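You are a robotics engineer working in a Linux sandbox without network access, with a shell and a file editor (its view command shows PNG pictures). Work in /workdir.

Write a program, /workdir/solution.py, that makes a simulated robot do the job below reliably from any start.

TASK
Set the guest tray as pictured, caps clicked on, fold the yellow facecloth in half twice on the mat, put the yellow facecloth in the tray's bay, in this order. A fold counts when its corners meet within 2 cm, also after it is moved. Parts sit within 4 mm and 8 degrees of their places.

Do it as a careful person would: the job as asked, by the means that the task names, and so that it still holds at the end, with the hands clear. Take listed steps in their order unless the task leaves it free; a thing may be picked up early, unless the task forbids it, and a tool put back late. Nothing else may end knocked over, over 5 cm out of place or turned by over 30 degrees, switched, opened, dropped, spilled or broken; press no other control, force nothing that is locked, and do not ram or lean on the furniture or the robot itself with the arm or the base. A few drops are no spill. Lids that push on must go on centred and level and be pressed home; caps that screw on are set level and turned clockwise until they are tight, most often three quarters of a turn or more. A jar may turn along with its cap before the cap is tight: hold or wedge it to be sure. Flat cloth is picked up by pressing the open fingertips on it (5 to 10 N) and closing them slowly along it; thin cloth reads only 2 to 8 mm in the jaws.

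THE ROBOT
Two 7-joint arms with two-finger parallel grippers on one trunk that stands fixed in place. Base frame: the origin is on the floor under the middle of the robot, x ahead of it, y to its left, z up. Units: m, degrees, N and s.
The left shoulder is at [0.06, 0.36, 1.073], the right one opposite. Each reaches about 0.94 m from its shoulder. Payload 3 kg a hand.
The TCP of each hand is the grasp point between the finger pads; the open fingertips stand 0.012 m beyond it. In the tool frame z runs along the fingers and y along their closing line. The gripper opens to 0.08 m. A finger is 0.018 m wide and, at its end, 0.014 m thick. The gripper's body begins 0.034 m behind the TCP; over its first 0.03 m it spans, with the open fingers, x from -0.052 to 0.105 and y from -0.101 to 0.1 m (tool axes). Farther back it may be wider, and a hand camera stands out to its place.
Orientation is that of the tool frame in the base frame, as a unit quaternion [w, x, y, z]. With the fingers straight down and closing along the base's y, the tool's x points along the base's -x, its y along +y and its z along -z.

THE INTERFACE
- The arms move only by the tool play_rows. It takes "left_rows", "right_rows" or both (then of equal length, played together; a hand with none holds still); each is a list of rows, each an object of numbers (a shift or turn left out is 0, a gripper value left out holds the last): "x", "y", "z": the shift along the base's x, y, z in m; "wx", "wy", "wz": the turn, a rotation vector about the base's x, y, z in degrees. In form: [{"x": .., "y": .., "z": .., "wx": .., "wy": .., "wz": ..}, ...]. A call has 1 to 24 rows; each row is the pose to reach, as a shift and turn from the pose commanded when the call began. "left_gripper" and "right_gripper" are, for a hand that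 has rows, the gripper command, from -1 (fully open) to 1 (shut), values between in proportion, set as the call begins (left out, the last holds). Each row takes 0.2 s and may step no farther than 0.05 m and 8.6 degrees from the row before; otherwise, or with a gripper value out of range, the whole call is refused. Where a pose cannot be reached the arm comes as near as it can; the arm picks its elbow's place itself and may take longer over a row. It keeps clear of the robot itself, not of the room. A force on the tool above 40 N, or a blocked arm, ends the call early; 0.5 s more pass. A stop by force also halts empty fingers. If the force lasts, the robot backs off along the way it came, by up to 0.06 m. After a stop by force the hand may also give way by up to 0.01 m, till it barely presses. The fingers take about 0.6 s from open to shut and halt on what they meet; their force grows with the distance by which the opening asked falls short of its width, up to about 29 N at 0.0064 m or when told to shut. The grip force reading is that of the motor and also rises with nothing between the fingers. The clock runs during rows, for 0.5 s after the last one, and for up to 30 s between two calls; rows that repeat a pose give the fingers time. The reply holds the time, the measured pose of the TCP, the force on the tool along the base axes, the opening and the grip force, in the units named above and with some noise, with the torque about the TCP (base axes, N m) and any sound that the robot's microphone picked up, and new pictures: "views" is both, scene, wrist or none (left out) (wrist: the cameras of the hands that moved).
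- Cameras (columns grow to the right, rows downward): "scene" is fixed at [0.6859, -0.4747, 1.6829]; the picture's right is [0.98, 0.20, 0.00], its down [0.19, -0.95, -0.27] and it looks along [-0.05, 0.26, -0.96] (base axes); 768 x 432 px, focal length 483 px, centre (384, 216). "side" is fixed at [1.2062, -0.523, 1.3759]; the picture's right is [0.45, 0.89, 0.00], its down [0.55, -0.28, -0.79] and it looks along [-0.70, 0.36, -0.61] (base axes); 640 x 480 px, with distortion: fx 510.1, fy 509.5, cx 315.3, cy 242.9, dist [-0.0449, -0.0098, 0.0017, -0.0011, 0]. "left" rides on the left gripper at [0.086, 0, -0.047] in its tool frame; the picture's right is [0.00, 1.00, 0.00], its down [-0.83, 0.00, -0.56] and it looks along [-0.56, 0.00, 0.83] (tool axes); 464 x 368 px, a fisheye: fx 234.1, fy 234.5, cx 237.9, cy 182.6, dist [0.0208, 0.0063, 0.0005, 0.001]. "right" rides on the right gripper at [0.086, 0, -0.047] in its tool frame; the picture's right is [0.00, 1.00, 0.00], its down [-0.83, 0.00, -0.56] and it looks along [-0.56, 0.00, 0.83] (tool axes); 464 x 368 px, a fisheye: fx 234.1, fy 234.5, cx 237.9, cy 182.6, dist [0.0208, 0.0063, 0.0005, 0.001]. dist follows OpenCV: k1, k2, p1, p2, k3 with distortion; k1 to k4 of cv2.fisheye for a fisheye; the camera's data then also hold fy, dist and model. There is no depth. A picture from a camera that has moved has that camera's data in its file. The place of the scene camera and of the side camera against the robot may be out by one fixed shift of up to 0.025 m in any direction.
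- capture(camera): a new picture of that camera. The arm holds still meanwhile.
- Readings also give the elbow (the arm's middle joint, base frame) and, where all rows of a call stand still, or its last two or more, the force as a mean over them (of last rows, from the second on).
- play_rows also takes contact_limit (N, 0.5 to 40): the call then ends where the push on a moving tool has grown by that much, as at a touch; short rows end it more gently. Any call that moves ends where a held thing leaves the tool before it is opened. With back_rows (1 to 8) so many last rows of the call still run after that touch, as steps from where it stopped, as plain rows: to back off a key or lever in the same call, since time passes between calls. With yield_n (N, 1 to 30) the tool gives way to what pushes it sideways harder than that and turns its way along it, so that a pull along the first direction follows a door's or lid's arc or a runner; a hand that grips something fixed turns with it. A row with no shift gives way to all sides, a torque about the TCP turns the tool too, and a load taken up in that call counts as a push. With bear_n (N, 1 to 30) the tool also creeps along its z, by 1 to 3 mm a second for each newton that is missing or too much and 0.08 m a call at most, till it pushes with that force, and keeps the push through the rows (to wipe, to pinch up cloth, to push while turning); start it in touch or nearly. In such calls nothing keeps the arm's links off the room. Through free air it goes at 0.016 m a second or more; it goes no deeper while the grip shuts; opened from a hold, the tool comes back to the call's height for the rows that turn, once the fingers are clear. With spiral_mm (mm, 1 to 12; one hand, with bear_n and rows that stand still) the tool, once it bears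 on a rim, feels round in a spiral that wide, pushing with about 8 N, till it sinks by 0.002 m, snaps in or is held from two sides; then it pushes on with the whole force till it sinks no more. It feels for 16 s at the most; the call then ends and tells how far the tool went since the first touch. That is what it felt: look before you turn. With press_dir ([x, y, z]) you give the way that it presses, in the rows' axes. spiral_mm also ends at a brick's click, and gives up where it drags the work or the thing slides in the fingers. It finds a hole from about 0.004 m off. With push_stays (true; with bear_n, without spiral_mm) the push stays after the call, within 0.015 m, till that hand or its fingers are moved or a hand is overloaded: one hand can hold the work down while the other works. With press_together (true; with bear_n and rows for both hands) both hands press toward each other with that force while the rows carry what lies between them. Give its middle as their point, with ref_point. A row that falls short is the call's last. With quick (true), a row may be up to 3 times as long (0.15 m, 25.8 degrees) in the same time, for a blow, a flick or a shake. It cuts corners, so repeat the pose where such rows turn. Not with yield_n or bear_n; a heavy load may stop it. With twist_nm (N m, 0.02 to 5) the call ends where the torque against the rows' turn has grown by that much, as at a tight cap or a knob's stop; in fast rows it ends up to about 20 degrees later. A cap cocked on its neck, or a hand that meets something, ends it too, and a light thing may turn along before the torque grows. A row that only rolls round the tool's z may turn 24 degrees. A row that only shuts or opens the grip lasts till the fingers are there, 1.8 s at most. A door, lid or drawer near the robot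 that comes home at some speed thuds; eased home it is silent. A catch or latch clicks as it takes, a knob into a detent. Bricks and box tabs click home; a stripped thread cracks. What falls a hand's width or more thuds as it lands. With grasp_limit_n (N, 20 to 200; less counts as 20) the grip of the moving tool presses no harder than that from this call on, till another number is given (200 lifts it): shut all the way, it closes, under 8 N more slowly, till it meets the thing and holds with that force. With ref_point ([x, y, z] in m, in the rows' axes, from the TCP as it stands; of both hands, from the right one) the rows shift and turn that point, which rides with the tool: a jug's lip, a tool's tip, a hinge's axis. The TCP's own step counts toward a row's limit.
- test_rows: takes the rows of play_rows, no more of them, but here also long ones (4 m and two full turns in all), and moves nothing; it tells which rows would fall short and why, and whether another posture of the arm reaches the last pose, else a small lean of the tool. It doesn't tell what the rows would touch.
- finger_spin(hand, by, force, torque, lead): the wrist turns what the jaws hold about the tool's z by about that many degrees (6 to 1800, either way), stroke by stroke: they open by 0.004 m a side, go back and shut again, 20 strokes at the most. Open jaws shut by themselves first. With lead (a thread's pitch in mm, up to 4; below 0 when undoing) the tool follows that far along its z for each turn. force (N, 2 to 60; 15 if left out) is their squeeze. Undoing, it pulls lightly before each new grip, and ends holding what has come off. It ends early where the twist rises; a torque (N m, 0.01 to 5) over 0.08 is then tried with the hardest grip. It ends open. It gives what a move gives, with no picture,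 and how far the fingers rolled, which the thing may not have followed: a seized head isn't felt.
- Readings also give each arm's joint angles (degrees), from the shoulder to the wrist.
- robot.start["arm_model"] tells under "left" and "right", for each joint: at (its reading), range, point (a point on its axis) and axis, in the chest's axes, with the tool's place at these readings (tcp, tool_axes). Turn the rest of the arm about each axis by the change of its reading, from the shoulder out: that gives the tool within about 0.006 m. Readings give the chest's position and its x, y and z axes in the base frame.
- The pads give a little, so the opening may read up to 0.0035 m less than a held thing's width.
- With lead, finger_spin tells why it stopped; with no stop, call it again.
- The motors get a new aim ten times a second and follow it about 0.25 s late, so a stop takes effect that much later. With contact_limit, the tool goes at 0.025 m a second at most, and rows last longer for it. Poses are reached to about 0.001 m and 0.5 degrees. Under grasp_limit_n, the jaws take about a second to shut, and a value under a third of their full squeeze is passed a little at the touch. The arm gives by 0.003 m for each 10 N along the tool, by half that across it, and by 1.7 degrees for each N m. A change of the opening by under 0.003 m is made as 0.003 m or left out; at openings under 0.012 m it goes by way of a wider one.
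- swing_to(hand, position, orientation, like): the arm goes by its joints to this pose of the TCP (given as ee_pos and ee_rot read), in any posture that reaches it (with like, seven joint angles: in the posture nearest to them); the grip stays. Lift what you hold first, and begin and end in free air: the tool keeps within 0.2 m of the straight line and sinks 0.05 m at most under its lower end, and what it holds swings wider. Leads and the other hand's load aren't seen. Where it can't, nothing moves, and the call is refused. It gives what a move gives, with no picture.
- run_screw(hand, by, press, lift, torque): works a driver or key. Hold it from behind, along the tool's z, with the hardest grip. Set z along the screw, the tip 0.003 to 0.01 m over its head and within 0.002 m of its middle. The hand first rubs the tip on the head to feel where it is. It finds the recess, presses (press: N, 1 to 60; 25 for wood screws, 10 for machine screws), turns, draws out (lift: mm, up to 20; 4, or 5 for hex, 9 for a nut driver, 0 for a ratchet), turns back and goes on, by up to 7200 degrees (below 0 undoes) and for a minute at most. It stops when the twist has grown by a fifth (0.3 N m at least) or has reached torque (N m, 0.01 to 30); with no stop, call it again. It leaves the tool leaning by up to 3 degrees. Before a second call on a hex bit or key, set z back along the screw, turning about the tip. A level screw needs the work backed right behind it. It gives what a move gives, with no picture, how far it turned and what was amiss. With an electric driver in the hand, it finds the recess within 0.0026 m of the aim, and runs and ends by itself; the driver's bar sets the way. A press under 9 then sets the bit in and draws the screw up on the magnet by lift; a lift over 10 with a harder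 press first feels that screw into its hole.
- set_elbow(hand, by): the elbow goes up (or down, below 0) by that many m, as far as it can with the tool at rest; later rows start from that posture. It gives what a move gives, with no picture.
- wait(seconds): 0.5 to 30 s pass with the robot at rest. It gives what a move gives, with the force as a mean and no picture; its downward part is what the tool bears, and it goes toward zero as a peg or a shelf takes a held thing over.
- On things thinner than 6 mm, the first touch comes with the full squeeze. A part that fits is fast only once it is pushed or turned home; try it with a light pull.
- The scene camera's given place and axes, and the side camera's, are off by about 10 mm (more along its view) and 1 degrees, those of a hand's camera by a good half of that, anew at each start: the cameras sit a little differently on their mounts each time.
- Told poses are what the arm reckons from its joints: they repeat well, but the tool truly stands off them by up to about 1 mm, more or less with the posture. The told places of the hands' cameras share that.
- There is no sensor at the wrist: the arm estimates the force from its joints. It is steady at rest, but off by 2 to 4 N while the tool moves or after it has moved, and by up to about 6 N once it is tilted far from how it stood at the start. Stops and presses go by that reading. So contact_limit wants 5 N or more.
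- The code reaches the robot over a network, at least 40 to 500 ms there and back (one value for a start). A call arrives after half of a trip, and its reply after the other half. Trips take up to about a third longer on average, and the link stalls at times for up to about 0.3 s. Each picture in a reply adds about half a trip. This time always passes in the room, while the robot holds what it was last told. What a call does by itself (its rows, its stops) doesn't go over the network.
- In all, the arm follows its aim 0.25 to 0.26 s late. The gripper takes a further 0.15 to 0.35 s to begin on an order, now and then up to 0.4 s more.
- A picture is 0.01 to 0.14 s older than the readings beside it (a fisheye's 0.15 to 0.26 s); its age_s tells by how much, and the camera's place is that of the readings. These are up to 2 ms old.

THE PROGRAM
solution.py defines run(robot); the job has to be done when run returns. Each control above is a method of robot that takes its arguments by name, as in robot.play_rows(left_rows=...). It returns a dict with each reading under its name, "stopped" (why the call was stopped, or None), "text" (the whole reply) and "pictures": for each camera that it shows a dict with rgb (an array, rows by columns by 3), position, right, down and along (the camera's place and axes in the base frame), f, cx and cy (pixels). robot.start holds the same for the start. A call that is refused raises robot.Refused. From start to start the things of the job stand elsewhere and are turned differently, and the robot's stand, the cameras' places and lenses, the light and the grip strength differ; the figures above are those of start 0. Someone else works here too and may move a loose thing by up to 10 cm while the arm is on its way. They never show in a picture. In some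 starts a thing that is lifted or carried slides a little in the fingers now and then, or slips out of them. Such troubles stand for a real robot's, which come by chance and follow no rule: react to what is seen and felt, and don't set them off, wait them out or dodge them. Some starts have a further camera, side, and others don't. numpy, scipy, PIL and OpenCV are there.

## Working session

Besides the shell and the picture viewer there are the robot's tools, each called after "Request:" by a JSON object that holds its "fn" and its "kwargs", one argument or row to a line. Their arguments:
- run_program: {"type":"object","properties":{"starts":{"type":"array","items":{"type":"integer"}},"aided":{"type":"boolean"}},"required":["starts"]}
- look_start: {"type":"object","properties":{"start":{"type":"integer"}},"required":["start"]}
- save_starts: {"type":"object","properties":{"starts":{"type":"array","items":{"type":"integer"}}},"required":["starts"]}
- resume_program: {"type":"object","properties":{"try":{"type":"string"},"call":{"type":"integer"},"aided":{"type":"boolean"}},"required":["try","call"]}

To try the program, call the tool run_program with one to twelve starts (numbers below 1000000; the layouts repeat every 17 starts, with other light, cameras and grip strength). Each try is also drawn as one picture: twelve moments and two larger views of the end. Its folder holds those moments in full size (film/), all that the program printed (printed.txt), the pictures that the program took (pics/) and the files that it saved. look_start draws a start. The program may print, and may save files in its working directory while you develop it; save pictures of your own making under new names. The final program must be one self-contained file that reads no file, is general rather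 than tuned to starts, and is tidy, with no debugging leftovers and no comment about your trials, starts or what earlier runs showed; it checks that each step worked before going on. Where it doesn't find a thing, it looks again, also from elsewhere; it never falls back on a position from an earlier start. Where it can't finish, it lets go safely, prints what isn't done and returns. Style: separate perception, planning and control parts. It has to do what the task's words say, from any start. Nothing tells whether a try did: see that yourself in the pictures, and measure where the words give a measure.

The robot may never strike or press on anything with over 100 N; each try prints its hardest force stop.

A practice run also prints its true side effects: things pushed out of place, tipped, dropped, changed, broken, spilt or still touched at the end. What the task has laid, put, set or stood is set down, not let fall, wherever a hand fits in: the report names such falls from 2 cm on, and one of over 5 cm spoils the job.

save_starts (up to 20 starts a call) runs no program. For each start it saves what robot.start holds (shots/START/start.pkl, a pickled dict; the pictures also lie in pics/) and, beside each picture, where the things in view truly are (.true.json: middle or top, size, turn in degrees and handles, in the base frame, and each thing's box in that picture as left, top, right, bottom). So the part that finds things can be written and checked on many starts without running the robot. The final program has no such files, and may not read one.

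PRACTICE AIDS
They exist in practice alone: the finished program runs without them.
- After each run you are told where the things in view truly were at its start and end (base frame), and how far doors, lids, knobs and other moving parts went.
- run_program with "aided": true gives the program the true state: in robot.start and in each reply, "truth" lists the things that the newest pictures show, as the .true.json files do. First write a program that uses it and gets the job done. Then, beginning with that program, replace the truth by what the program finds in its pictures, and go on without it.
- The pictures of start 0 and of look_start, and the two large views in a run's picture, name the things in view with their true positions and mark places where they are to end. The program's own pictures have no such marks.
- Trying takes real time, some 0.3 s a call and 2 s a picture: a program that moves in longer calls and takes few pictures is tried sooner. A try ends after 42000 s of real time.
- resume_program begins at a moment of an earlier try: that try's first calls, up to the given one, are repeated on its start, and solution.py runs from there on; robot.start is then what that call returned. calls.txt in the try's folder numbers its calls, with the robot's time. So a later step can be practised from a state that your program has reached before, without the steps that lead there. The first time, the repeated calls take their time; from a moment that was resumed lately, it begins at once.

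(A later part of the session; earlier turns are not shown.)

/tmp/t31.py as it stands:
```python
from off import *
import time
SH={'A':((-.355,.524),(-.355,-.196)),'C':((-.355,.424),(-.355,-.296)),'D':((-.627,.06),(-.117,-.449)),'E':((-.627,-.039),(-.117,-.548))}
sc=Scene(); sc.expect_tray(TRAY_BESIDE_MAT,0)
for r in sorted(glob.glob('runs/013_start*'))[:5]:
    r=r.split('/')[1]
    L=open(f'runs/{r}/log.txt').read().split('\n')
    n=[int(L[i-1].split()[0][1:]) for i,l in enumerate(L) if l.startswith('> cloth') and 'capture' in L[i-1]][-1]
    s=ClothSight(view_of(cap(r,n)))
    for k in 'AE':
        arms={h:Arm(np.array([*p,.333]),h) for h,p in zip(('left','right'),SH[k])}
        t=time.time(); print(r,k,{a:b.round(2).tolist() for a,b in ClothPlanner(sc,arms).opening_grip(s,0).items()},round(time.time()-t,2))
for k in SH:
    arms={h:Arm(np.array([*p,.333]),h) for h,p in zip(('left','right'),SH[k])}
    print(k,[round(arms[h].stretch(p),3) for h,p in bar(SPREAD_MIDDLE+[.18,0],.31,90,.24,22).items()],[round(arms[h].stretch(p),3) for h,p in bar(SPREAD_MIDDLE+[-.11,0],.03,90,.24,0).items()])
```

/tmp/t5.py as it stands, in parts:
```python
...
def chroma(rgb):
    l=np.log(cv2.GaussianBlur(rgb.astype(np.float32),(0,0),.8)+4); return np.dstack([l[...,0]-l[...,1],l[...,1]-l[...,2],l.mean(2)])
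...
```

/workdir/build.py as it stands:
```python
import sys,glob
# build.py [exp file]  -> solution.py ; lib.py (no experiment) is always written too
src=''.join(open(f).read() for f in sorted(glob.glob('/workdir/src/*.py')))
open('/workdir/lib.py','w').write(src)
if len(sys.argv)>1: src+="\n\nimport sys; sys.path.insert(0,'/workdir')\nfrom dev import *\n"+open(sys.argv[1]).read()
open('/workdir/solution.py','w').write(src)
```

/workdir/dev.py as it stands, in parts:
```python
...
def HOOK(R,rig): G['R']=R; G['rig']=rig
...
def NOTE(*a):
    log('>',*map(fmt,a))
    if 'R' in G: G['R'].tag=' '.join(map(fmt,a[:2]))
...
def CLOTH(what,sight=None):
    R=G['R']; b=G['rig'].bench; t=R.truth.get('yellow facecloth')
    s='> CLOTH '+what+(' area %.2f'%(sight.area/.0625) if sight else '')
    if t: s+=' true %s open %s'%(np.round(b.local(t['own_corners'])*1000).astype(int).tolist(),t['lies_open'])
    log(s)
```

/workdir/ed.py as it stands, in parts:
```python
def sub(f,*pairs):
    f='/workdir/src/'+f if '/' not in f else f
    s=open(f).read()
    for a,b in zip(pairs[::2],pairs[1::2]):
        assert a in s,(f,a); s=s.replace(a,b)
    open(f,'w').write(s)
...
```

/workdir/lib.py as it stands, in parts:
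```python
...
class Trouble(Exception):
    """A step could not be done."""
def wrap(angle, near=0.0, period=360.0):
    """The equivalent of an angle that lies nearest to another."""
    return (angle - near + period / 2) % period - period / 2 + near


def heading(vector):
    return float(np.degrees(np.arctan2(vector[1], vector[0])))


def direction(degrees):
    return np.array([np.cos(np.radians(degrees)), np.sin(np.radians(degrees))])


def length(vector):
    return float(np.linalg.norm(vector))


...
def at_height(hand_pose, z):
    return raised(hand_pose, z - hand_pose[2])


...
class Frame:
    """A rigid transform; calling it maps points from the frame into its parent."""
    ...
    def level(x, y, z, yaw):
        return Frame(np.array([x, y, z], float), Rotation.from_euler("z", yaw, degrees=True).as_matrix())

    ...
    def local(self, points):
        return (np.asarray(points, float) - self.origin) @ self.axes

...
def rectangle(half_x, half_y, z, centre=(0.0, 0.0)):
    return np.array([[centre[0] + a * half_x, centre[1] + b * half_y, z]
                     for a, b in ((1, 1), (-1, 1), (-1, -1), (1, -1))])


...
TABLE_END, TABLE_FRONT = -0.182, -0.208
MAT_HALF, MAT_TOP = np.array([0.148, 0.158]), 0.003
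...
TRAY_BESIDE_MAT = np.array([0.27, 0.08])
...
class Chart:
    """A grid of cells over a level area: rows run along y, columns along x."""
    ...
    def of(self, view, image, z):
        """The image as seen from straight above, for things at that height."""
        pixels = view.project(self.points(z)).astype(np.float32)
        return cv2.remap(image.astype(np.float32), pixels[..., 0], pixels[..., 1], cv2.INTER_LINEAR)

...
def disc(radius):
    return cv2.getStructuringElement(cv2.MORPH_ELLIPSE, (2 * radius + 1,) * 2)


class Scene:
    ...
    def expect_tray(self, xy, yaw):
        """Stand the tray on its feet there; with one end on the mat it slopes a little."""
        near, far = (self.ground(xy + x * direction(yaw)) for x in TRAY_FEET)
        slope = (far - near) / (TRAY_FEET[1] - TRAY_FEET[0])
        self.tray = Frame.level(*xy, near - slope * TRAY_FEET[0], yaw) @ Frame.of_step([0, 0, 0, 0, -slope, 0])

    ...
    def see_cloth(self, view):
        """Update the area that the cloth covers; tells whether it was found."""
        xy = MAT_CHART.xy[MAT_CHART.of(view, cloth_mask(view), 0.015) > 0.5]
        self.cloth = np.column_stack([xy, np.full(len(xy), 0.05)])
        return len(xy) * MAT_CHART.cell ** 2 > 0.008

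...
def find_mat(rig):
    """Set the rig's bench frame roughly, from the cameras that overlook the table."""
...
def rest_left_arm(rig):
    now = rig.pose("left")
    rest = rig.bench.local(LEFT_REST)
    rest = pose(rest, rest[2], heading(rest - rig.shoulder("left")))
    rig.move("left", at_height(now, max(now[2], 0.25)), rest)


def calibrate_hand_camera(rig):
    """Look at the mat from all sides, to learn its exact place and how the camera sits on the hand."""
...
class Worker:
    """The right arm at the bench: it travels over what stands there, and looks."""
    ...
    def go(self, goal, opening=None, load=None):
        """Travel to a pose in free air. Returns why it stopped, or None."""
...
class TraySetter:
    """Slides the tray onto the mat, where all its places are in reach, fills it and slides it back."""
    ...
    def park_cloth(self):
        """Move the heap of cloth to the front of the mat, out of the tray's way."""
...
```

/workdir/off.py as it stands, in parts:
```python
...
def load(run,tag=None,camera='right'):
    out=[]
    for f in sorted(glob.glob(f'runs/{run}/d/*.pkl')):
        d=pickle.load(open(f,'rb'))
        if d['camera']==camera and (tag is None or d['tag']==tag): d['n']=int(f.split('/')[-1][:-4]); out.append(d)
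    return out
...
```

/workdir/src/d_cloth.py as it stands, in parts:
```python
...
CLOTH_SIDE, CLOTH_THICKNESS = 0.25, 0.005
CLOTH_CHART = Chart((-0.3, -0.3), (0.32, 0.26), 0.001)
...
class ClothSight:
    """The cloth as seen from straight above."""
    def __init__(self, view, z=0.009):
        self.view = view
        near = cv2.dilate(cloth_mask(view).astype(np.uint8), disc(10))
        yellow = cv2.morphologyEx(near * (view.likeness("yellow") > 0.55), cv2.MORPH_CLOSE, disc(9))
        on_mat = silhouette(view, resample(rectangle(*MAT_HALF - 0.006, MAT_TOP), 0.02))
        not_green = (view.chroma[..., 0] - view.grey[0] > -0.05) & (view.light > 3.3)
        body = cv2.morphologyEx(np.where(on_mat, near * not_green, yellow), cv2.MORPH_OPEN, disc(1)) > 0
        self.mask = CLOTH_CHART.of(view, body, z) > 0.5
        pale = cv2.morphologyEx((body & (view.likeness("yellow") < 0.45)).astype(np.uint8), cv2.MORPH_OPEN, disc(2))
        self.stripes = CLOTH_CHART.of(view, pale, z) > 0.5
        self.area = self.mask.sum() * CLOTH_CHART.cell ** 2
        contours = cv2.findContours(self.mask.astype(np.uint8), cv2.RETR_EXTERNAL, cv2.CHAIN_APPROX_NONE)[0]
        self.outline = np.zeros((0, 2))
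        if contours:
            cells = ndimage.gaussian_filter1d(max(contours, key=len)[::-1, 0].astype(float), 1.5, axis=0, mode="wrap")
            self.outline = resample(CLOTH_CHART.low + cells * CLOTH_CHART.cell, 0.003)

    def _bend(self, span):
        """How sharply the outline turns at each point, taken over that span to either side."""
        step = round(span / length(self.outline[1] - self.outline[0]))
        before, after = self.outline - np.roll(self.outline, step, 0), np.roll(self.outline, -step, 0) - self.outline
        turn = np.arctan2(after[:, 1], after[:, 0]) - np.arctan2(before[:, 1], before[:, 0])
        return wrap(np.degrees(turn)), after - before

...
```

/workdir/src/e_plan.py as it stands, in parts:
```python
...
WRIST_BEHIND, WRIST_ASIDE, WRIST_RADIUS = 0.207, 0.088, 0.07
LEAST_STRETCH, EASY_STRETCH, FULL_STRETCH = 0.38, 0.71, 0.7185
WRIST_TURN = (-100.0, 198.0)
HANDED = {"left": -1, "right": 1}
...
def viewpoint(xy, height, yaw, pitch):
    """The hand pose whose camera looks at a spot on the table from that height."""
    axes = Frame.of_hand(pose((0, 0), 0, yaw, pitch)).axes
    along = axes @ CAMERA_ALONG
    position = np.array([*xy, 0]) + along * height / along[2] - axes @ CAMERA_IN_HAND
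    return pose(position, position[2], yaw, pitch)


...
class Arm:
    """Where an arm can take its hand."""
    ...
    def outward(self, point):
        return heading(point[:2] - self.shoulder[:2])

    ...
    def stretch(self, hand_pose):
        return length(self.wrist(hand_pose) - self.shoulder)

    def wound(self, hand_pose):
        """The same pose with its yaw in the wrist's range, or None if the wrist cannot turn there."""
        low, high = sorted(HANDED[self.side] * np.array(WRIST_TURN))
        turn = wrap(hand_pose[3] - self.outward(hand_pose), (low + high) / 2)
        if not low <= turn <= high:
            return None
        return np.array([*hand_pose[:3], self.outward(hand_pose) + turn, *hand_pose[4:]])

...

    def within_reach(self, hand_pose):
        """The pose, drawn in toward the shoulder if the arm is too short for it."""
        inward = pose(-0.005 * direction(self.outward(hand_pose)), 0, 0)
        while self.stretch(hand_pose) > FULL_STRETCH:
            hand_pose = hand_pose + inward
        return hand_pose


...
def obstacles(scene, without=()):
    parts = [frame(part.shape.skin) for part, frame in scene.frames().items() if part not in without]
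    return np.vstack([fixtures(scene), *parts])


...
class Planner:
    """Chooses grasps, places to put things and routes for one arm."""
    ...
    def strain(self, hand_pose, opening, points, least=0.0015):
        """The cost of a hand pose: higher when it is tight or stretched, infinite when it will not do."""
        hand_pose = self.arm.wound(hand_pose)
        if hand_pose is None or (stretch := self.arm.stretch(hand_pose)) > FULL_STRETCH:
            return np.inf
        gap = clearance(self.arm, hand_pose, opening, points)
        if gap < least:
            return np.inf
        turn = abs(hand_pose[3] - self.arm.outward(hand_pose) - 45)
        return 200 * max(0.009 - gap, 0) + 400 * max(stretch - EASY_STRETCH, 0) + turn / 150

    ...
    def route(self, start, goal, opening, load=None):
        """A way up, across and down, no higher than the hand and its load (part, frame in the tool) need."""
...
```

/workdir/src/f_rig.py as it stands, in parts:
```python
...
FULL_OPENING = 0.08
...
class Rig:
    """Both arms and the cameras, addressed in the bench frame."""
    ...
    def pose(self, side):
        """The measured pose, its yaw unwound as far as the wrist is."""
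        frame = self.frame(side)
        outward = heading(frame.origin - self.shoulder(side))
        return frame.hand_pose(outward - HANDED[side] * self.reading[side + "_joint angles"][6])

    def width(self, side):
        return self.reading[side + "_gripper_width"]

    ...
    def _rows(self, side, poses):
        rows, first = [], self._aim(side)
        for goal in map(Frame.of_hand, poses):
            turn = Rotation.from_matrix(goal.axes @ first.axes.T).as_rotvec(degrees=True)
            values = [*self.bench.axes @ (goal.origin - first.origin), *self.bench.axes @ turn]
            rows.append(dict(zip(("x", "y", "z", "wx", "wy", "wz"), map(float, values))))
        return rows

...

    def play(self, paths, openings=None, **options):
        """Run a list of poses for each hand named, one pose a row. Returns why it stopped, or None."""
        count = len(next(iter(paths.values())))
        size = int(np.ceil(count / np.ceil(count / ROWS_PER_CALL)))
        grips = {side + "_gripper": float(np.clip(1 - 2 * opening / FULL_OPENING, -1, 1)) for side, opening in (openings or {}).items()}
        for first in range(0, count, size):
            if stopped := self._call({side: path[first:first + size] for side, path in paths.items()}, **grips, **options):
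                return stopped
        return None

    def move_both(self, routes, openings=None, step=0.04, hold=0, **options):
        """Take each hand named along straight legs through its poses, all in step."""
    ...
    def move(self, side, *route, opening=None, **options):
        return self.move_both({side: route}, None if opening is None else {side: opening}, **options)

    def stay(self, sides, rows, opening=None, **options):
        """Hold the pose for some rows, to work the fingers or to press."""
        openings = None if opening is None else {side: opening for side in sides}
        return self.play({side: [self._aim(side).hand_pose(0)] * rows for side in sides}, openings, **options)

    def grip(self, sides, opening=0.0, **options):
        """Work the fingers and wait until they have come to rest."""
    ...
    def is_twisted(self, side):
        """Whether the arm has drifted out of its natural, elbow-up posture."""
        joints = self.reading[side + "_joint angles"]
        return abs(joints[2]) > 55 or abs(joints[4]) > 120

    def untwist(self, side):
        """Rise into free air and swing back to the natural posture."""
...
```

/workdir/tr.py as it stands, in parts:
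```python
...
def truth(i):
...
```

View /workdir/v/a.png

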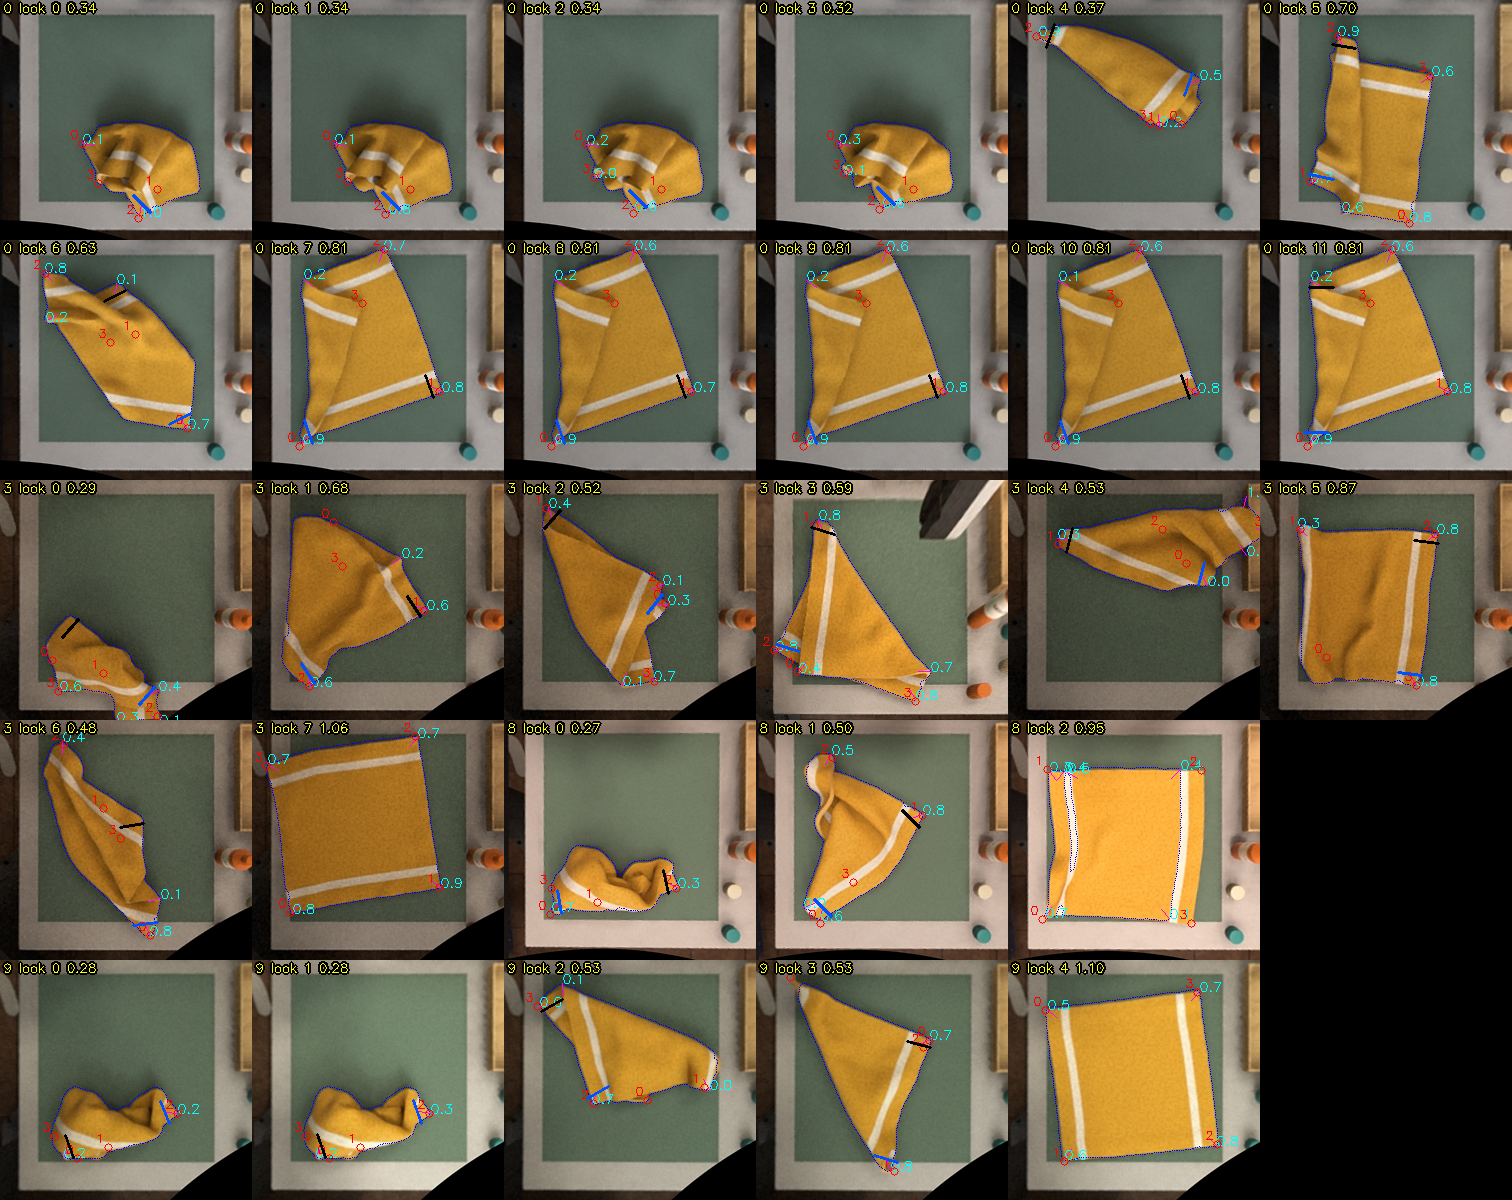

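```bash
cd /workdir && grep -h -o -E "^ #[0-9]+ .{0,400}out of reach.{0,260}" runs/014_start*/log.txt | sed -E 's/F\[[^]]*\]//g; s/out of reach, approached as far as the arm can//' | cut -c1-330 | awk 'NR%2==1' | head -16; grep -h -E "^> (pinched|span|grip)" runs/014_start{8,9}/log.txt | cut -c1-150; grep -h "miss" runs/014_start8/log.txt | tail -5
./py - <<'E'
import pickle,numpy as np
s=pickle.load(open('shots/0/start.pkl','rb')); m=s['arm_model']['right']; print(np.array(m['point']).round(3), m['tcp'])
E
```

```text
 #76 n=11 t=182.9  l [0.2915, -0.0498, 0.9243]  w4.3 g29 r [0.4899, -0.1193, 0.9355]  w4.3 g28  left hand : row 5 (row 5: the arm would meet the other arm; short by 0.014 m and 0.0 degrees)
 #83 n=4 t=208.5  l [0.3374, -0.0625, 0.8334]  w40.2 g0 r [0.3522, -0.3063, 0.8188]  w40.2 g0  right hand : row 1 (row 1: the arm would meet the robot's body; short by 0.028 m and 0.0 degrees)
 #119 n=3 t=305.6  r [0.3083, -0.3067, 0.8337]  w39.8 g0  right hand : row 1 (row 1: joint 4 at its end (1 is at the shoulder); short by 0.032 m and 0.0 degrees)
 #125 n=6 t=321.8  l [0.5023, -0.2284, 0.8506]  w39.4 g0 r [0.3004, -0.3047, 0.9338]  w39.8 g0  right hand : row 1 (row 1: the arm would meet the robot's body; short by 0.024 m and 0.0 degrees)
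 #127 n=7 t=325.8 {'left_gripper': 1.0, 'right_gripper': 1.0, 'bear_n': 8} l [0.5016, -0.2289, 0.8284]  w0.0 g23 r [0.3025, -0.3045, 0.9213]  w0.0 g23  right hand : row 2 (row 2: joint 2, 4 at its end (1 is at the shoulder); short by 0.0 m and 0.0 degrees)
 #136 n=6 t=348.9  l [0.502, -0.2275, 0.848]  w40.2 g0 r [0.3006, -0.3042, 0.9318]  w40.2 g0  right hand : row 1 (row 1: the arm would meet the robot's body; short by 0.024 m and 0.0 degrees)
 #138 n=7 t=352.6 {'left_gripper': 1.0, 'right_gripper': 1.0, 'bear_n': 8} l [0.5017, -0.2276, 0.8351]  w0.0 g22 r [0.3037, -0.3034, 0.9205]  w0.0 g22  right hand : row 3 (row 3: joint 2, 4 at its end (1 is at the shoulder); short by 0.0 m and 0.0 degrees)
 #147 n=6 t=373.6  l [0.5023, -0.228, 0.8478]  w40.2 g0 r [0.3007, -0.3023, 0.9296]  w40.2 g0  right hand : row 1 (row 1: the arm would meet the robot's body; short by 0.017 m and 0.0 degrees)
 #149 n=7 t=377.3 {'left_gripper': 1.0, 'right_gripper': 1.0, 'bear_n': 8} l [0.5023, -0.2272, 0.8309]  w0.0 g23 r [0.3039, -0.302, 0.9161]  w0.0 g23  right hand : row 3 (row 3: joint 2, 4 at its end (1 is at the shoulder); short by 0.0 m and 0.0 degrees)
 #158 n=6 t=398.1  l [0.502, -0.2301, 0.8486]  w40.2 g0 r [0.3014, -0.3022, 0.9287]  w40.2 g0  right hand : row 1 (row 1: the arm would meet the robot's body; short by 0.017 m and 0.0 degrees)
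 #160 n=7 t=401.9 {'left_gripper': 1.0, 'right_gripper': 1.0, 'bear_n': 8} l [0.502, -0.2296, 0.8305]  w0.0 g22 r [0.3041, -0.302, 0.9152]  w0.0 g22  right hand : row 3 (row 3: joint 2, 4 at its end (1 is at the shoulder); short by 0.0 m and 0.0 degrees)
 #169 n=6 t=422.9  l [0.3067, -0.064, 0.8483]  w40.2 g0 r [0.2997, -0.3046, 0.9349]  w40.2 g0  right hand : row 1 (row 1: the arm would meet the robot's body; short by 0.024 m and 0.0 degrees)
 #171 n=7 t=426.4 {'left_gripper': 1.0, 'right_gripper': 1.0, 'bear_n': 8} l [0.3069, -0.0645, 0.8336]  w0.0 g22 r [0.3029, -0.3041, 0.9235]  w0.0 g23  right hand : row 2 (row 2: joint 2, 4 at its end (1 is at the shoulder); short by 0.0 m and 0.0 degrees)
 #55 n=15 t=122.2  r [0.2768, -0.1491, 0.8673]  w40.0 g0  right hand : row 1 (row 1: the arm would meet the other arm; short by 0.031 m and 0.0 degrees)
 #81 n=4 t=188.2 {'right_gripper': 0.0} r [0.2871, -0.1458, 0.9334]  w40.0 g0  right hand : row 1 (row 1: the arm would meet the other arm; short by 0.031 m and 6.0 degrees)
 #34 n=17 t=67.7 {'left_gripper': 0.0} l [0.3646, -0.0237, 1.0289]  w40.1 g0  left hand : row 12 (row 12: the arm would meet the other arm; short by 0.022 m and 2.0 degrees)
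> grip ('left', [0.06, -0.09, 0.016, -169.497, 0.0, 0.0]) ('right', [-0.118, -0.123, 0.016, 10.503, 0.0, 0.0])
> pinched ('left', 0.0063, np.float64(0.0194)) ('right', 0.0047, np.float64(0.0216))
> span 0.2442 None
> grip ('left', [0.048, 0.015, 0.016, -134.806, 0.0, 0.0]) ('right', [-0.099, -0.133, 0.016, 45.194, 0.0, 0.0])
> pinched ('left', 0.0065, np.float64(0.0192)) ('right', 0.0065, np.float64(0.0212))
> span 0.2159 stopped in row 6 (left hand): the force on the tool changed by as much as was asked; the commanded pose now lies on the row's line, as f
> grip ('left', [-0.094, -0.131, 0.016, 19.722, 0.0, 0.0]) ('right', [0.065, -0.074, 0.016, 199.722, 0.0, 0.0])
> pinched ('left', 0.0, np.float64(0.216)) ('right', 0.0, np.float64(0.0866))
> grip ('left', [-0.094, -0.13, 0.016, 19.608, 0.0, 0.0]) ('right', [0.066, -0.073, 0.016, 199.608, 0.0, 0.0])
> pinched ('left', 0.0027, np.float64(0.0296)) ('right', 0.0, np.float64(0.0241))
> grip ('left', [-0.13, 0.104, 0.016, -62.03, 0.0, 0.0]) ('right', [-0.053, -0.041, 0.016, 117.97, 0.0, 0.0])
> pinched ('left', 0.0044, np.float64(0.0205)) ('right', 0.0, np.float64(0.0228))
> grip ('left', [0.061, 0.039, 0.016, -105.787, 0.0, 0.0]) ('right', [0.007, -0.152, 0.016, 74.213, 0.0, 0.0])
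> pinched ('left', 0.0041, np.float64(0.0209)) ('right', 0.0024, np.float64(0.0217))
> span 0.2083 stopped in row 6 (left hand): the force on the tool changed by as much as was asked; the commanded pose now lies on the row's line, as f
    miss r [0.7 0.  1.7] [0.  0.  0.2]
    miss l [ 0.   1.  -0.6] [-0. -0.  0.]
    miss r [-0.2 -1.  -0.4] [-0.  -0.2 -0. ]
    miss l [ 0.1  0.4 -0.4] [-0.2 -0.5  0. ]
    miss r [-0.4 -1.  -0.2] [0.  0.2 0.4]
[[ 0.06  -0.36   0.   ]
 [ 0.06  -0.36   0.   ]
 [-0.099 -0.34   0.272]
 [-0.028 -0.345  0.314]
 [ 0.323 -0.378  0.142]
 [ 0.323 -0.378  0.142]
 [ 0.411 -0.387  0.035]] [0.4107, -0.3874, -0.0651]
```

```bash
cd /workdir
python - <<'E'
from ed import *
sub('d_cloth.py','''        not_green = (view.chroma[..., 0] - view.grey[0] > -0.05) & (view.light > 3.3)
''','''        not_green = ((view.chroma[..., 0] - view.grey[0] > -0.05) & (view.light > 3.3)) | (view.light > 5.4)
''','''        self.mask = CLOTH_CHART.of(view, body, z) > 0.5
''','''        self.mask = cv2.erode((CLOTH_CHART.of(view, body, z) > 0.5).astype(np.uint8), disc(3)) > 0
''','''    def _bend(self''','''    def covers(self, xy):
        cells = np.moveaxis((np.asarray(xy) - CLOTH_CHART.low)[..., ::-1] / CLOTH_CHART.cell, -1, 0)
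        return ndimage.map_coordinates(self.mask, cells, order=0)

    def _bend(self''')
sub('e_plan.py','LEAST_STRETCH, EASY_STRETCH, FULL_STRETCH = 0.38, 0.71, 0.7185','CRAMPED_STRETCH, LEAST_STRETCH, EASY_STRETCH, FULL_STRETCH = 0.25, 0.38, 0.71, 0.7185',
'''    def within_reach(self''','''    def eased(self, hand_pose):
        """The pose, leaning toward the shoulder or away from it if the arm would be cramped or stretched."""
        way = direction(self.outward(hand_pose) - hand_pose[3])
        lean = np.array([0, 0, 0, 0, *way]) * (-1 if self.stretch(hand_pose) < LEAST_STRETCH else 1)
        for degrees in range(0, 40, 2):
            if CRAMPED_STRETCH < self.stretch(hand_pose + degrees * lean) < EASY_STRETCH - 0.02:
                break
        return hand_pose + degrees * lean

    def within_reach(self''',
'''if hand_pose is None or (stretch := self.arm.stretch(hand_pose)) > FULL_STRETCH:''','''if hand_pose is None or not CRAMPED_STRETCH - 0.02 < (stretch := self.arm.stretch(hand_pose)) < FULL_STRETCH:''')
sub('f_rig.py','''    def play(self''','''    def can(self, routes):
        """Whether the hands named can go through these poses together."""
        try:
            return "fall short" not in self.robot.test_rows(**{side + "_rows": self._rows(side, route) for side, route in routes.items()})["text"]
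        except self.robot.Refused as refusal:
            NOTE("refused", refusal)
            return False

    def play(self''')
E
cat > src/e_plan2.py <<'E'


# ======================================================================================
# Planning: the cloth
# ======================================================================================

PINCH_OPENING, PINCH_HEIGHT, OVER_CLOTH = 0.036, 0.016, 0.11
LEAST_SPAN, EDGE_SPAN = 0.15, 0.24
SPREAD_MIDDLE = np.array([0.008, -0.018])


def side_by_side(middle, z, course, span):
    """Both hands with their cameras outward; course is the heading from the right to the left one."""
    half = span / 2 * direction(course)
    return {"left": pose(middle + half, z, course - 180), "right": pose(middle - half, z, course)}


def quarter_circle(top, end, count=6):
    """Points of an arc that leaves its top level and comes down steeply at its end."""
    top, end = np.array(top), np.array(end)
    return [top + (end - top) * [np.sin(angle), np.sin(angle), 1 - np.cos(angle)] for angle in np.linspace(0, np.pi / 2, count + 1)[1:]]


def distance_to_segment(point, start, end):
    share = np.clip((point - start) @ (end - start) / length(end - start) ** 2, 0, 1)
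    return length(start + share * (end - start) - point)


class ClothPlanner:
    """Chooses where the hands pinch the cloth, and the ways they carry it. A station is a pose for each hand."""

    def __init__(self, scene, arms):
        self.scene, self.arms = scene, arms
        self.chance = np.random.default_rng(0)

    def eased(self, stations):
        """The stations as a route for each hand."""
        return {side: [self.arms[side].eased(station[side]) for station in stations] for side in stations[0]}

    def pinch(self, side, xy, yaw):
        """The cost and the pose of a pinch at that spot, leaning if the room or the reach asks for it."""
        planner, points = Planner(self.scene, self.arms[side]), obstacles(self.scene)
        for pitch in (0, -12, 12, -24, 24):
            hand_pose = pose(xy, PINCH_HEIGHT, yaw, pitch)
            cost = planner.strain(hand_pose, PINCH_OPENING, points, 0.005)
            if np.isfinite(cost) and abs(self.arms[side].wound(hand_pose)[3] - yaw) < 1:
                return (cost + abs(pitch) / 8) / 10, hand_pose
        return np.inf, None

    @staticmethod
    def spot(sight, tip, yaw):
        """The spot nearest to a tip where both fingers press on cloth with the table under it, and how far off it is."""
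        cells = Chart(tip.xy - 0.08, tip.xy + 0.08, 0.002).xy.reshape(-1, 2)
        cells = cells[np.all(cells > np.array([TABLE_END, TABLE_FRONT]) + 0.028, axis=1) & (cells[:, 0] < MAT_HALF[0] + 0.005)]
        cells = cells[sight.covers(cells)]
        pads = Frame.level(0, 0, 0, yaw)(rectangle(0.007, PINCH_OPENING / 2 + 0.002, 0))[:, :2]
        costs = (np.linalg.norm(cells - tip.xy - 0.024 * direction(tip.inward), axis=1)
                 + 0.004 * np.sum(~sight.covers(cells[:, None] + pads), axis=1))
        return (cells[np.argmin(costs)], costs.min()) if len(cells) else (tip.xy, np.inf)

    def _pair(self, sight, left, right):
        """The cost and the poses of pinching these tips with the left and the right hand."""
        course = wrap(heading(left.xy - right.xy), 100)
        (left, left_off), (right, right_off) = (self.spot(sight, tip, course) for tip in (left, right))
        room = min(distance_to_segment(left, self.arms["right"].shoulder[:2], right),
                   distance_to_segment(right, self.arms["left"].shoulder[:2], left))
        if room < 0.125 or length(left - right) < LEAST_SPAN:
            return np.inf, None
        (left_cost, left_pose), (right_cost, right_pose) = self.pinch("left", left, course - 180), self.pinch("right", right, course)
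        cost = left_cost + right_cost + 12 * (left_off + right_off) + 5 * max(0.18 - room, 0)
        return cost + 30 * max(length(left - right) - EDGE_SPAN, 0), {"left": left_pose, "right": right_pose}

    def opening_grips(self, sight, doubt):
        """Pinches that may open the cloth up, the likeliest first: two corners of one edge if such show, else one tip."""
        merits = sorted(((tip.merit + doubt * self.chance.normal(), k) for k, tip in enumerate(sight.tips)), reverse=True)
        tips = [(merit, sight.tips[k]) for merit, k in merits[:6]]
        choices = []
        for merit, tip in tips:
            for other_merit, other in tips:
                if length(tip.xy - other.xy) > LEAST_SPAN:
                    cost, poses = self._pair(sight, tip, other)
                    choices.append((cost - merit - other_merit, poses))
            for yaw in range(0, 180, 30):
                xy, off = self.spot(sight, tip, yaw)
                cost, hand_pose = self.pinch("right", xy, yaw)
                choices.append((cost + 12 * off - merit + 0.6, {"right": hand_pose}))
        return [poses for cost, poses in sorted(choices, key=lambda choice: choice[0]) if np.isfinite(cost)]

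    def hanging(self, poses):
        """The route that lifts the pinched cloth clear and brings it to where it is laid down from."""
        if len(poses) == 1:
            return self.eased([{"right": at_height(poses["right"], 0.2)}, {"right": pose((0.13, -0.13), 0.38, 135)}])
        left, right = poses["left"][:2], poses["right"][:2]
        middle, course = (left + right) / 2, wrap(heading(left - right), 100)
        span = np.clip(0.9 * length(left - right), LEAST_SPAN, EDGE_SPAN - 0.03)
        top = SPREAD_MIDDLE + [0.15, 0]
        return self.eased([side_by_side(middle + (top - middle) * k ** 2, 0.3 * k ** 0.6, course + (90 - course) * k, span)
                           for k in (0.2, 0.4, 0.6, 0.8, 1)])

    def stretching(self, span):
        return self.eased([side_by_side(SPREAD_MIDDLE + [0.15, 0], 0.3, 90, span)])

    def laying(self, span=None):
        """The route that lays the hanging cloth down, drawing it along a little; from one hand if there is no span."""
        if span is None:
            return self.eased([{"right": pose(point, point[2], 135)} for point in quarter_circle((0.13, -0.13, 0.38), (-0.12, 0.11, 0.032))])
        arc = quarter_circle((*SPREAD_MIDDLE + [0.15, 0], 0.3), (*SPREAD_MIDDLE - [0.1, 0], 0.032))
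        return self.eased([side_by_side(point[:2], point[2], 90, span) for point in arc])
E
cat > src/i_cloth.py <<'E'


# ======================================================================================
# The job: spreading and folding the cloth
# ======================================================================================

PINCH_PRESS, EMPTY_WIDTH = 8, 0.0015


class Folder:
    """Opens the heap of cloth out on the mat, folds it twice and lays it in the bay."""

    def __init__(self, worker):
        self.worker, self.rig, self.scene = worker, worker.rig, worker.scene
        self.arms = {side: Arm(self.rig.shoulder(side), side) for side in HANDED}
        self.planner = ClothPlanner(self.scene, self.arms)

    def withdraw_left(self):
        shoulder = self.arms["left"].shoulder[:2]
        now = self.rig.pose("left")
        away = pose(0.3 * shoulder / length(shoulder), 0.28, heading(-shoulder) - 45)
        if length(now[:2]) < 0.28:
            self.rig.move("left", at_height(now, max(now[2], 0.13)), self.arms["left"].eased(away))
        if self.rig.is_twisted("left"):
            self.rig.untwist("left")

    def look(self):
        """The cloth from straight above the mat."""
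        self.withdraw_left()
        for middle, turn, height in ((SPREAD_MIDDLE, 50, 0.35), ((0.1, -0.05), 0, 0.42), ((-0.05, -0.1), 110, 0.42)):
            yaw = self.worker.arm.outward(np.array(middle)) + turn
            self.worker.go(self.worker.arm.within_reach(viewpoint(middle + height / 4 * direction(yaw), height, yaw, -20)), FULL_OPENING)
            view = self.worker.look()
            if self.scene.see_cloth(view):
                return ClothSight(view)
        raise Trouble("the cloth was not found")

    def approach(self, poses, height):
        return {side: [self.arms[side].eased(at_height(hand_pose, OVER_CLOTH)), at_height(hand_pose, height)] for side, hand_pose in poses.items()}

    def pinch(self, poses, height, opening=PINCH_OPENING, press=PINCH_PRESS):
        """Press the open fingertips on the cloth from that height and shut them. Tells whether all hands hold it."""
        routes = self.approach(poses, height)
        self.rig.move_both({side: route[:1] for side, route in routes.items()}, {side: opening for side in poses})
        if self.rig.move_both({side: route[1:] for side, route in routes.items()}, step=0.025):
            return False
        self.rig.stay(poses, 7 + int((height - 0.02) / 0.005), bear_n=press)
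        self.rig.stay(poses, 7, 0.0, bear_n=press)
        self.rig.stay(poses, 2)
        NOTE("pinched", *[(side, self.rig.width(side), round(float(self.rig.pose(side)[2]), 4)) for side in poses])
        return self.holds(poses)

    def holds(self, sides):
        return all(self.rig.width(side) > EMPTY_WIDTH for side in sides)

    def release(self, sides, opening=PINCH_OPENING):
        self.rig.grip(sides, opening)
        poses = {side: self.rig.pose(side) for side in sides}
        self.rig.move_both(self.planner.eased([{side: at_height(poses[side], OVER_CLOTH) for side in sides}]), step=0.025)

    def spread(self):
        """Hang the cloth up and lay it down again until it lies flat. Returns how it is seen then."""
        for attempt in range(12):
            NOTE("look", attempt)
            sight = self.look()
            CLOTH("sight", sight)
            if sight.area > 0.95 * CLOTH_SIDE ** 2:
                return sight
            self.open_out(self.planner.opening_grips(sight, 0.04 * attempt))
        raise Trouble("the cloth would not lie flat")

    def open_out(self, grips):
        """Take the first grip that the arms can manage, hang the cloth from it and lay it down across the mat."""
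        for poses in grips[:12]:
            approach, hanging = self.approach(poses, PINCH_HEIGHT), self.planner.hanging(poses)
            if self.rig.can({side: approach[side] + hanging[side] for side in poses}):
                break
        else:
            return
        NOTE("grip", *[(side, p.round(3).tolist()) for side, p in poses.items()])
        if self.pinch(poses, 0.05):
            self.rig.move_both(hanging)
            span = None
            if len(poses) == 2:
                taut = self.rig.move_both(self.planner.stretching(EDGE_SPAN), step=0.005, contact_limit=5)
                span = length((self.rig.pose("left") - self.rig.pose("right"))[:2]) - 0.006
                NOTE("span", span, bool(taut), self.rig.width("left"), self.rig.width("right"))
            self.rig.move_both(self.planner.laying(span), step=0.03)
        self.release(poses)
E
cat > exp/fold1.py <<'E'
def tc(R,rig): return rig.bench.local(R.truth['yellow facecloth']['own_corners'])
def run(robot):
    R=Rec(robot); rig=Rig(R); HOOK(R,rig)
    find_mat(rig); rest_left_arm(rig); calibrate_hand_camera(rig)
    w=Worker(rig); t=TraySetter(w); f=Folder(w)
    import os; rng=np.random.default_rng(int(os.getcwd().split('start')[-1]))
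    try:
        w.scene.expect_tray(TRAY_BESIDE_MAT,0)
        t.park_cloth()
        for trial in range(4):
            f.spread()
            C=tc(R,rig); far=np.argsort(-C[:,0])[:2]; far=far[np.argsort(-C[far,1])]
            course=heading(C[far[0]]-C[far[1]]); u=direction(course); n=direction(course+90)
            op=float(rng.choice([.03,.036,.044])); over=float(rng.choice([-.002,.002,.006])); side=float(rng.choice([.008,.014])); press=int(rng.choice([6,8,10])); wipe=float(rng.choice([0,.04]))
            d=op/2+over
            poses={'left':f.planner.pinch('left',C[far[0],:2]+n*d-u*side,course-180)[1],'right':f.planner.pinch('right',C[far[1],:2]+n*d+u*side,course)[1]}
            if poses['left'] is None or poses['right'] is None: log('> nopose'); f.open_out(f.planner.opening_grips(f.look(),0.1)); continue
            ok=f.pinch(poses,.026,op,press); W=[rig.width(s) for s in poses]; C1=tc(R,rig)
            rel=lambda C:[np.round(1000*np.array([(C[k,:2]-rig.pose(s)[:2])@n,(C[k,:2]-rig.pose(s)[:2])@u*sg,C[k,2]]),0).tolist() for k,s,sg in zip(far,poses,(1,-1))]
            st=[{s:pose(p[:2]+n*.075*(1-np.cos(a)),.02+.01*a/np.pi+.085*np.sin(a),p[3]) for s,p in poses.items()} for a in np.linspace(0,np.pi,9)[1:]]
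            rig.move_both(f.planner.eased(st),step=.02,hold=1); r1=rel(tc(R,rig)); H={s:rig.pose(s) for s in poses}
            rig.grip(poses,.03); r2=rel(tc(R,rig))
            rig.move_both(f.planner.eased([{s:H[s]+[*n*wipe,.008,0,0,0] for s in poses},{s:H[s]+[*n*wipe,.08,0,0,0] for s in poses}]),step=.02)
            NOTE('folded',trial); f.look(); C2=tc(R,rig)
            r3=[np.round(1000*np.array([(C2[k,:2]-H[s][:2])@n,(C2[k,:2]-H[s][:2])@u*sg,C2[k,2]]),0).tolist() for k,s,sg in zip(far,poses,(1,-1))]
            log('> TRIAL op %d over %d side %d press %d wipe %d'%(op*1000,over*1000,side*1000,press,wipe*1000),'w',W,'held',r1,'open',r2,'end',r3,'base moved',np.round(1000*np.abs(np.delete(C2-C,far,0)).max()))
    except Trouble as e: log('TROUBLE',e); print(e)
E
python build.py exp/fold1.py && sed -i 's/print(r,k,{a:b.round(2).tolist() for a,b in ClothPlanner(sc,arms).opening_grip(s,0).items()}/print(r,k,{a:b.round(2).tolist() for a,b in ClothPlanner(sc,arms).opening_grips(s,0)[0].items()}/; /^for k in SH/,$d' /tmp/t31.py && cat >> /tmp/t31.py <<'E'
for k in 'AE':
    arms={h:Arm(np.array([*p,.333]),h) for h,p in zip(('left','right'),SH[k])}
    for h,r in ClothPlanner(sc,arms).laying(.23).items(): print(k,h,[(p[4:].round().tolist(),round(arms[h].stretch(p),2)) for p in r])
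E
./py /tmp/t31.py
```

```text
013_start0 A {'right': [-0.06, -0.07, 0.02, 60.0, 0.0, 0.0]} 0.06
013_start0 E {'right': [-0.06, -0.07, 0.02, 120.0, 0.0, 0.0]} 0.06
013_start1 A {'left': [0.1, -0.12, 0.02, -175.23, 0.0, 0.0], 'right': [-0.1, -0.12, 0.02, 4.77, -12.0, 0.0]} 0.07
013_start1 E {'left': [-0.1, -0.12, 0.02, 4.77, 0.0, 0.0], 'right': [0.1, -0.12, 0.02, 184.77, 0.0, 0.0]} 0.06
013_start10 A {'right': [0.03, -0.14, 0.02, 60.0, 0.0, 0.0]} 0.06
013_start10 E {'left': [-0.11, -0.1, 0.02, -16.22, 0.0, 0.0], 'right': [0.04, -0.14, 0.02, 163.78, 0.0, 0.0]} 0.06
013_start2 A {'right': [0.02, -0.13, 0.02, 30.0, 0.0, 0.0]} 0.06
013_start2 E {'right': [0.02, -0.14, 0.02, 150.0, 0.0, 0.0]} 0.06
013_start3 A {'right': [-0.06, -0.13, 0.02, 60.0, 0.0, 0.0]} 0.07
013_start3 E {'right': [-0.06, -0.12, 0.02, 120.0, 0.0, 0.0]} 0.06
A left [([0.0, 0.0], 0.56), ([0.0, 0.0], 0.51), ([0.0, 0.0], 0.47), ([0.0, 0.0], 0.43), ([0.0, 0.0], 0.42), ([0.0, 0.0], 0.42)]
A right [([0.0, 0.0], 0.4), ([0.0, 0.0], 0.33), ([0.0, 0.0], 0.27), ([-2.0, 10.0], 0.26), ([-4.0, 16.0], 0.25), ([-4.0, 16.0], 0.26)]
E left [([0.0, 0.0], 0.67), ([0.0, 0.0], 0.6), ([0.0, 0.0], 0.54), ([0.0, 0.0], 0.5), ([0.0, 0.0], 0.47), ([0.0, 0.0], 0.47)]
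E right [([0.0, 0.0], 0.41), ([0.0, 0.0], 0.38), ([0.0, 0.0], 0.35), ([0.0, 0.0], 0.33), ([0.0, 0.0], 0.33), ([0.0, 0.0], 0.34)]
```

```bash
cd /workdir && ls runs | tail -5 && python build.py exp/fold1.py && tail -32 solution.py | head -8 && python -c "import ast;ast.parse(open('solution.py').read());print('ok')"
```

```text
013_start9
014_start0
014_start3
014_start8
014_start9
        self.release(poses)


import sys; sys.path.insert(0,'/workdir')
from dev import *
def tc(R,rig): return rig.bench.local(R.truth['yellow facecloth']['own_corners'])
def run(robot):
    R=Rec(robot); rig=Rig(R); HOOK(R,rig)
ok
```

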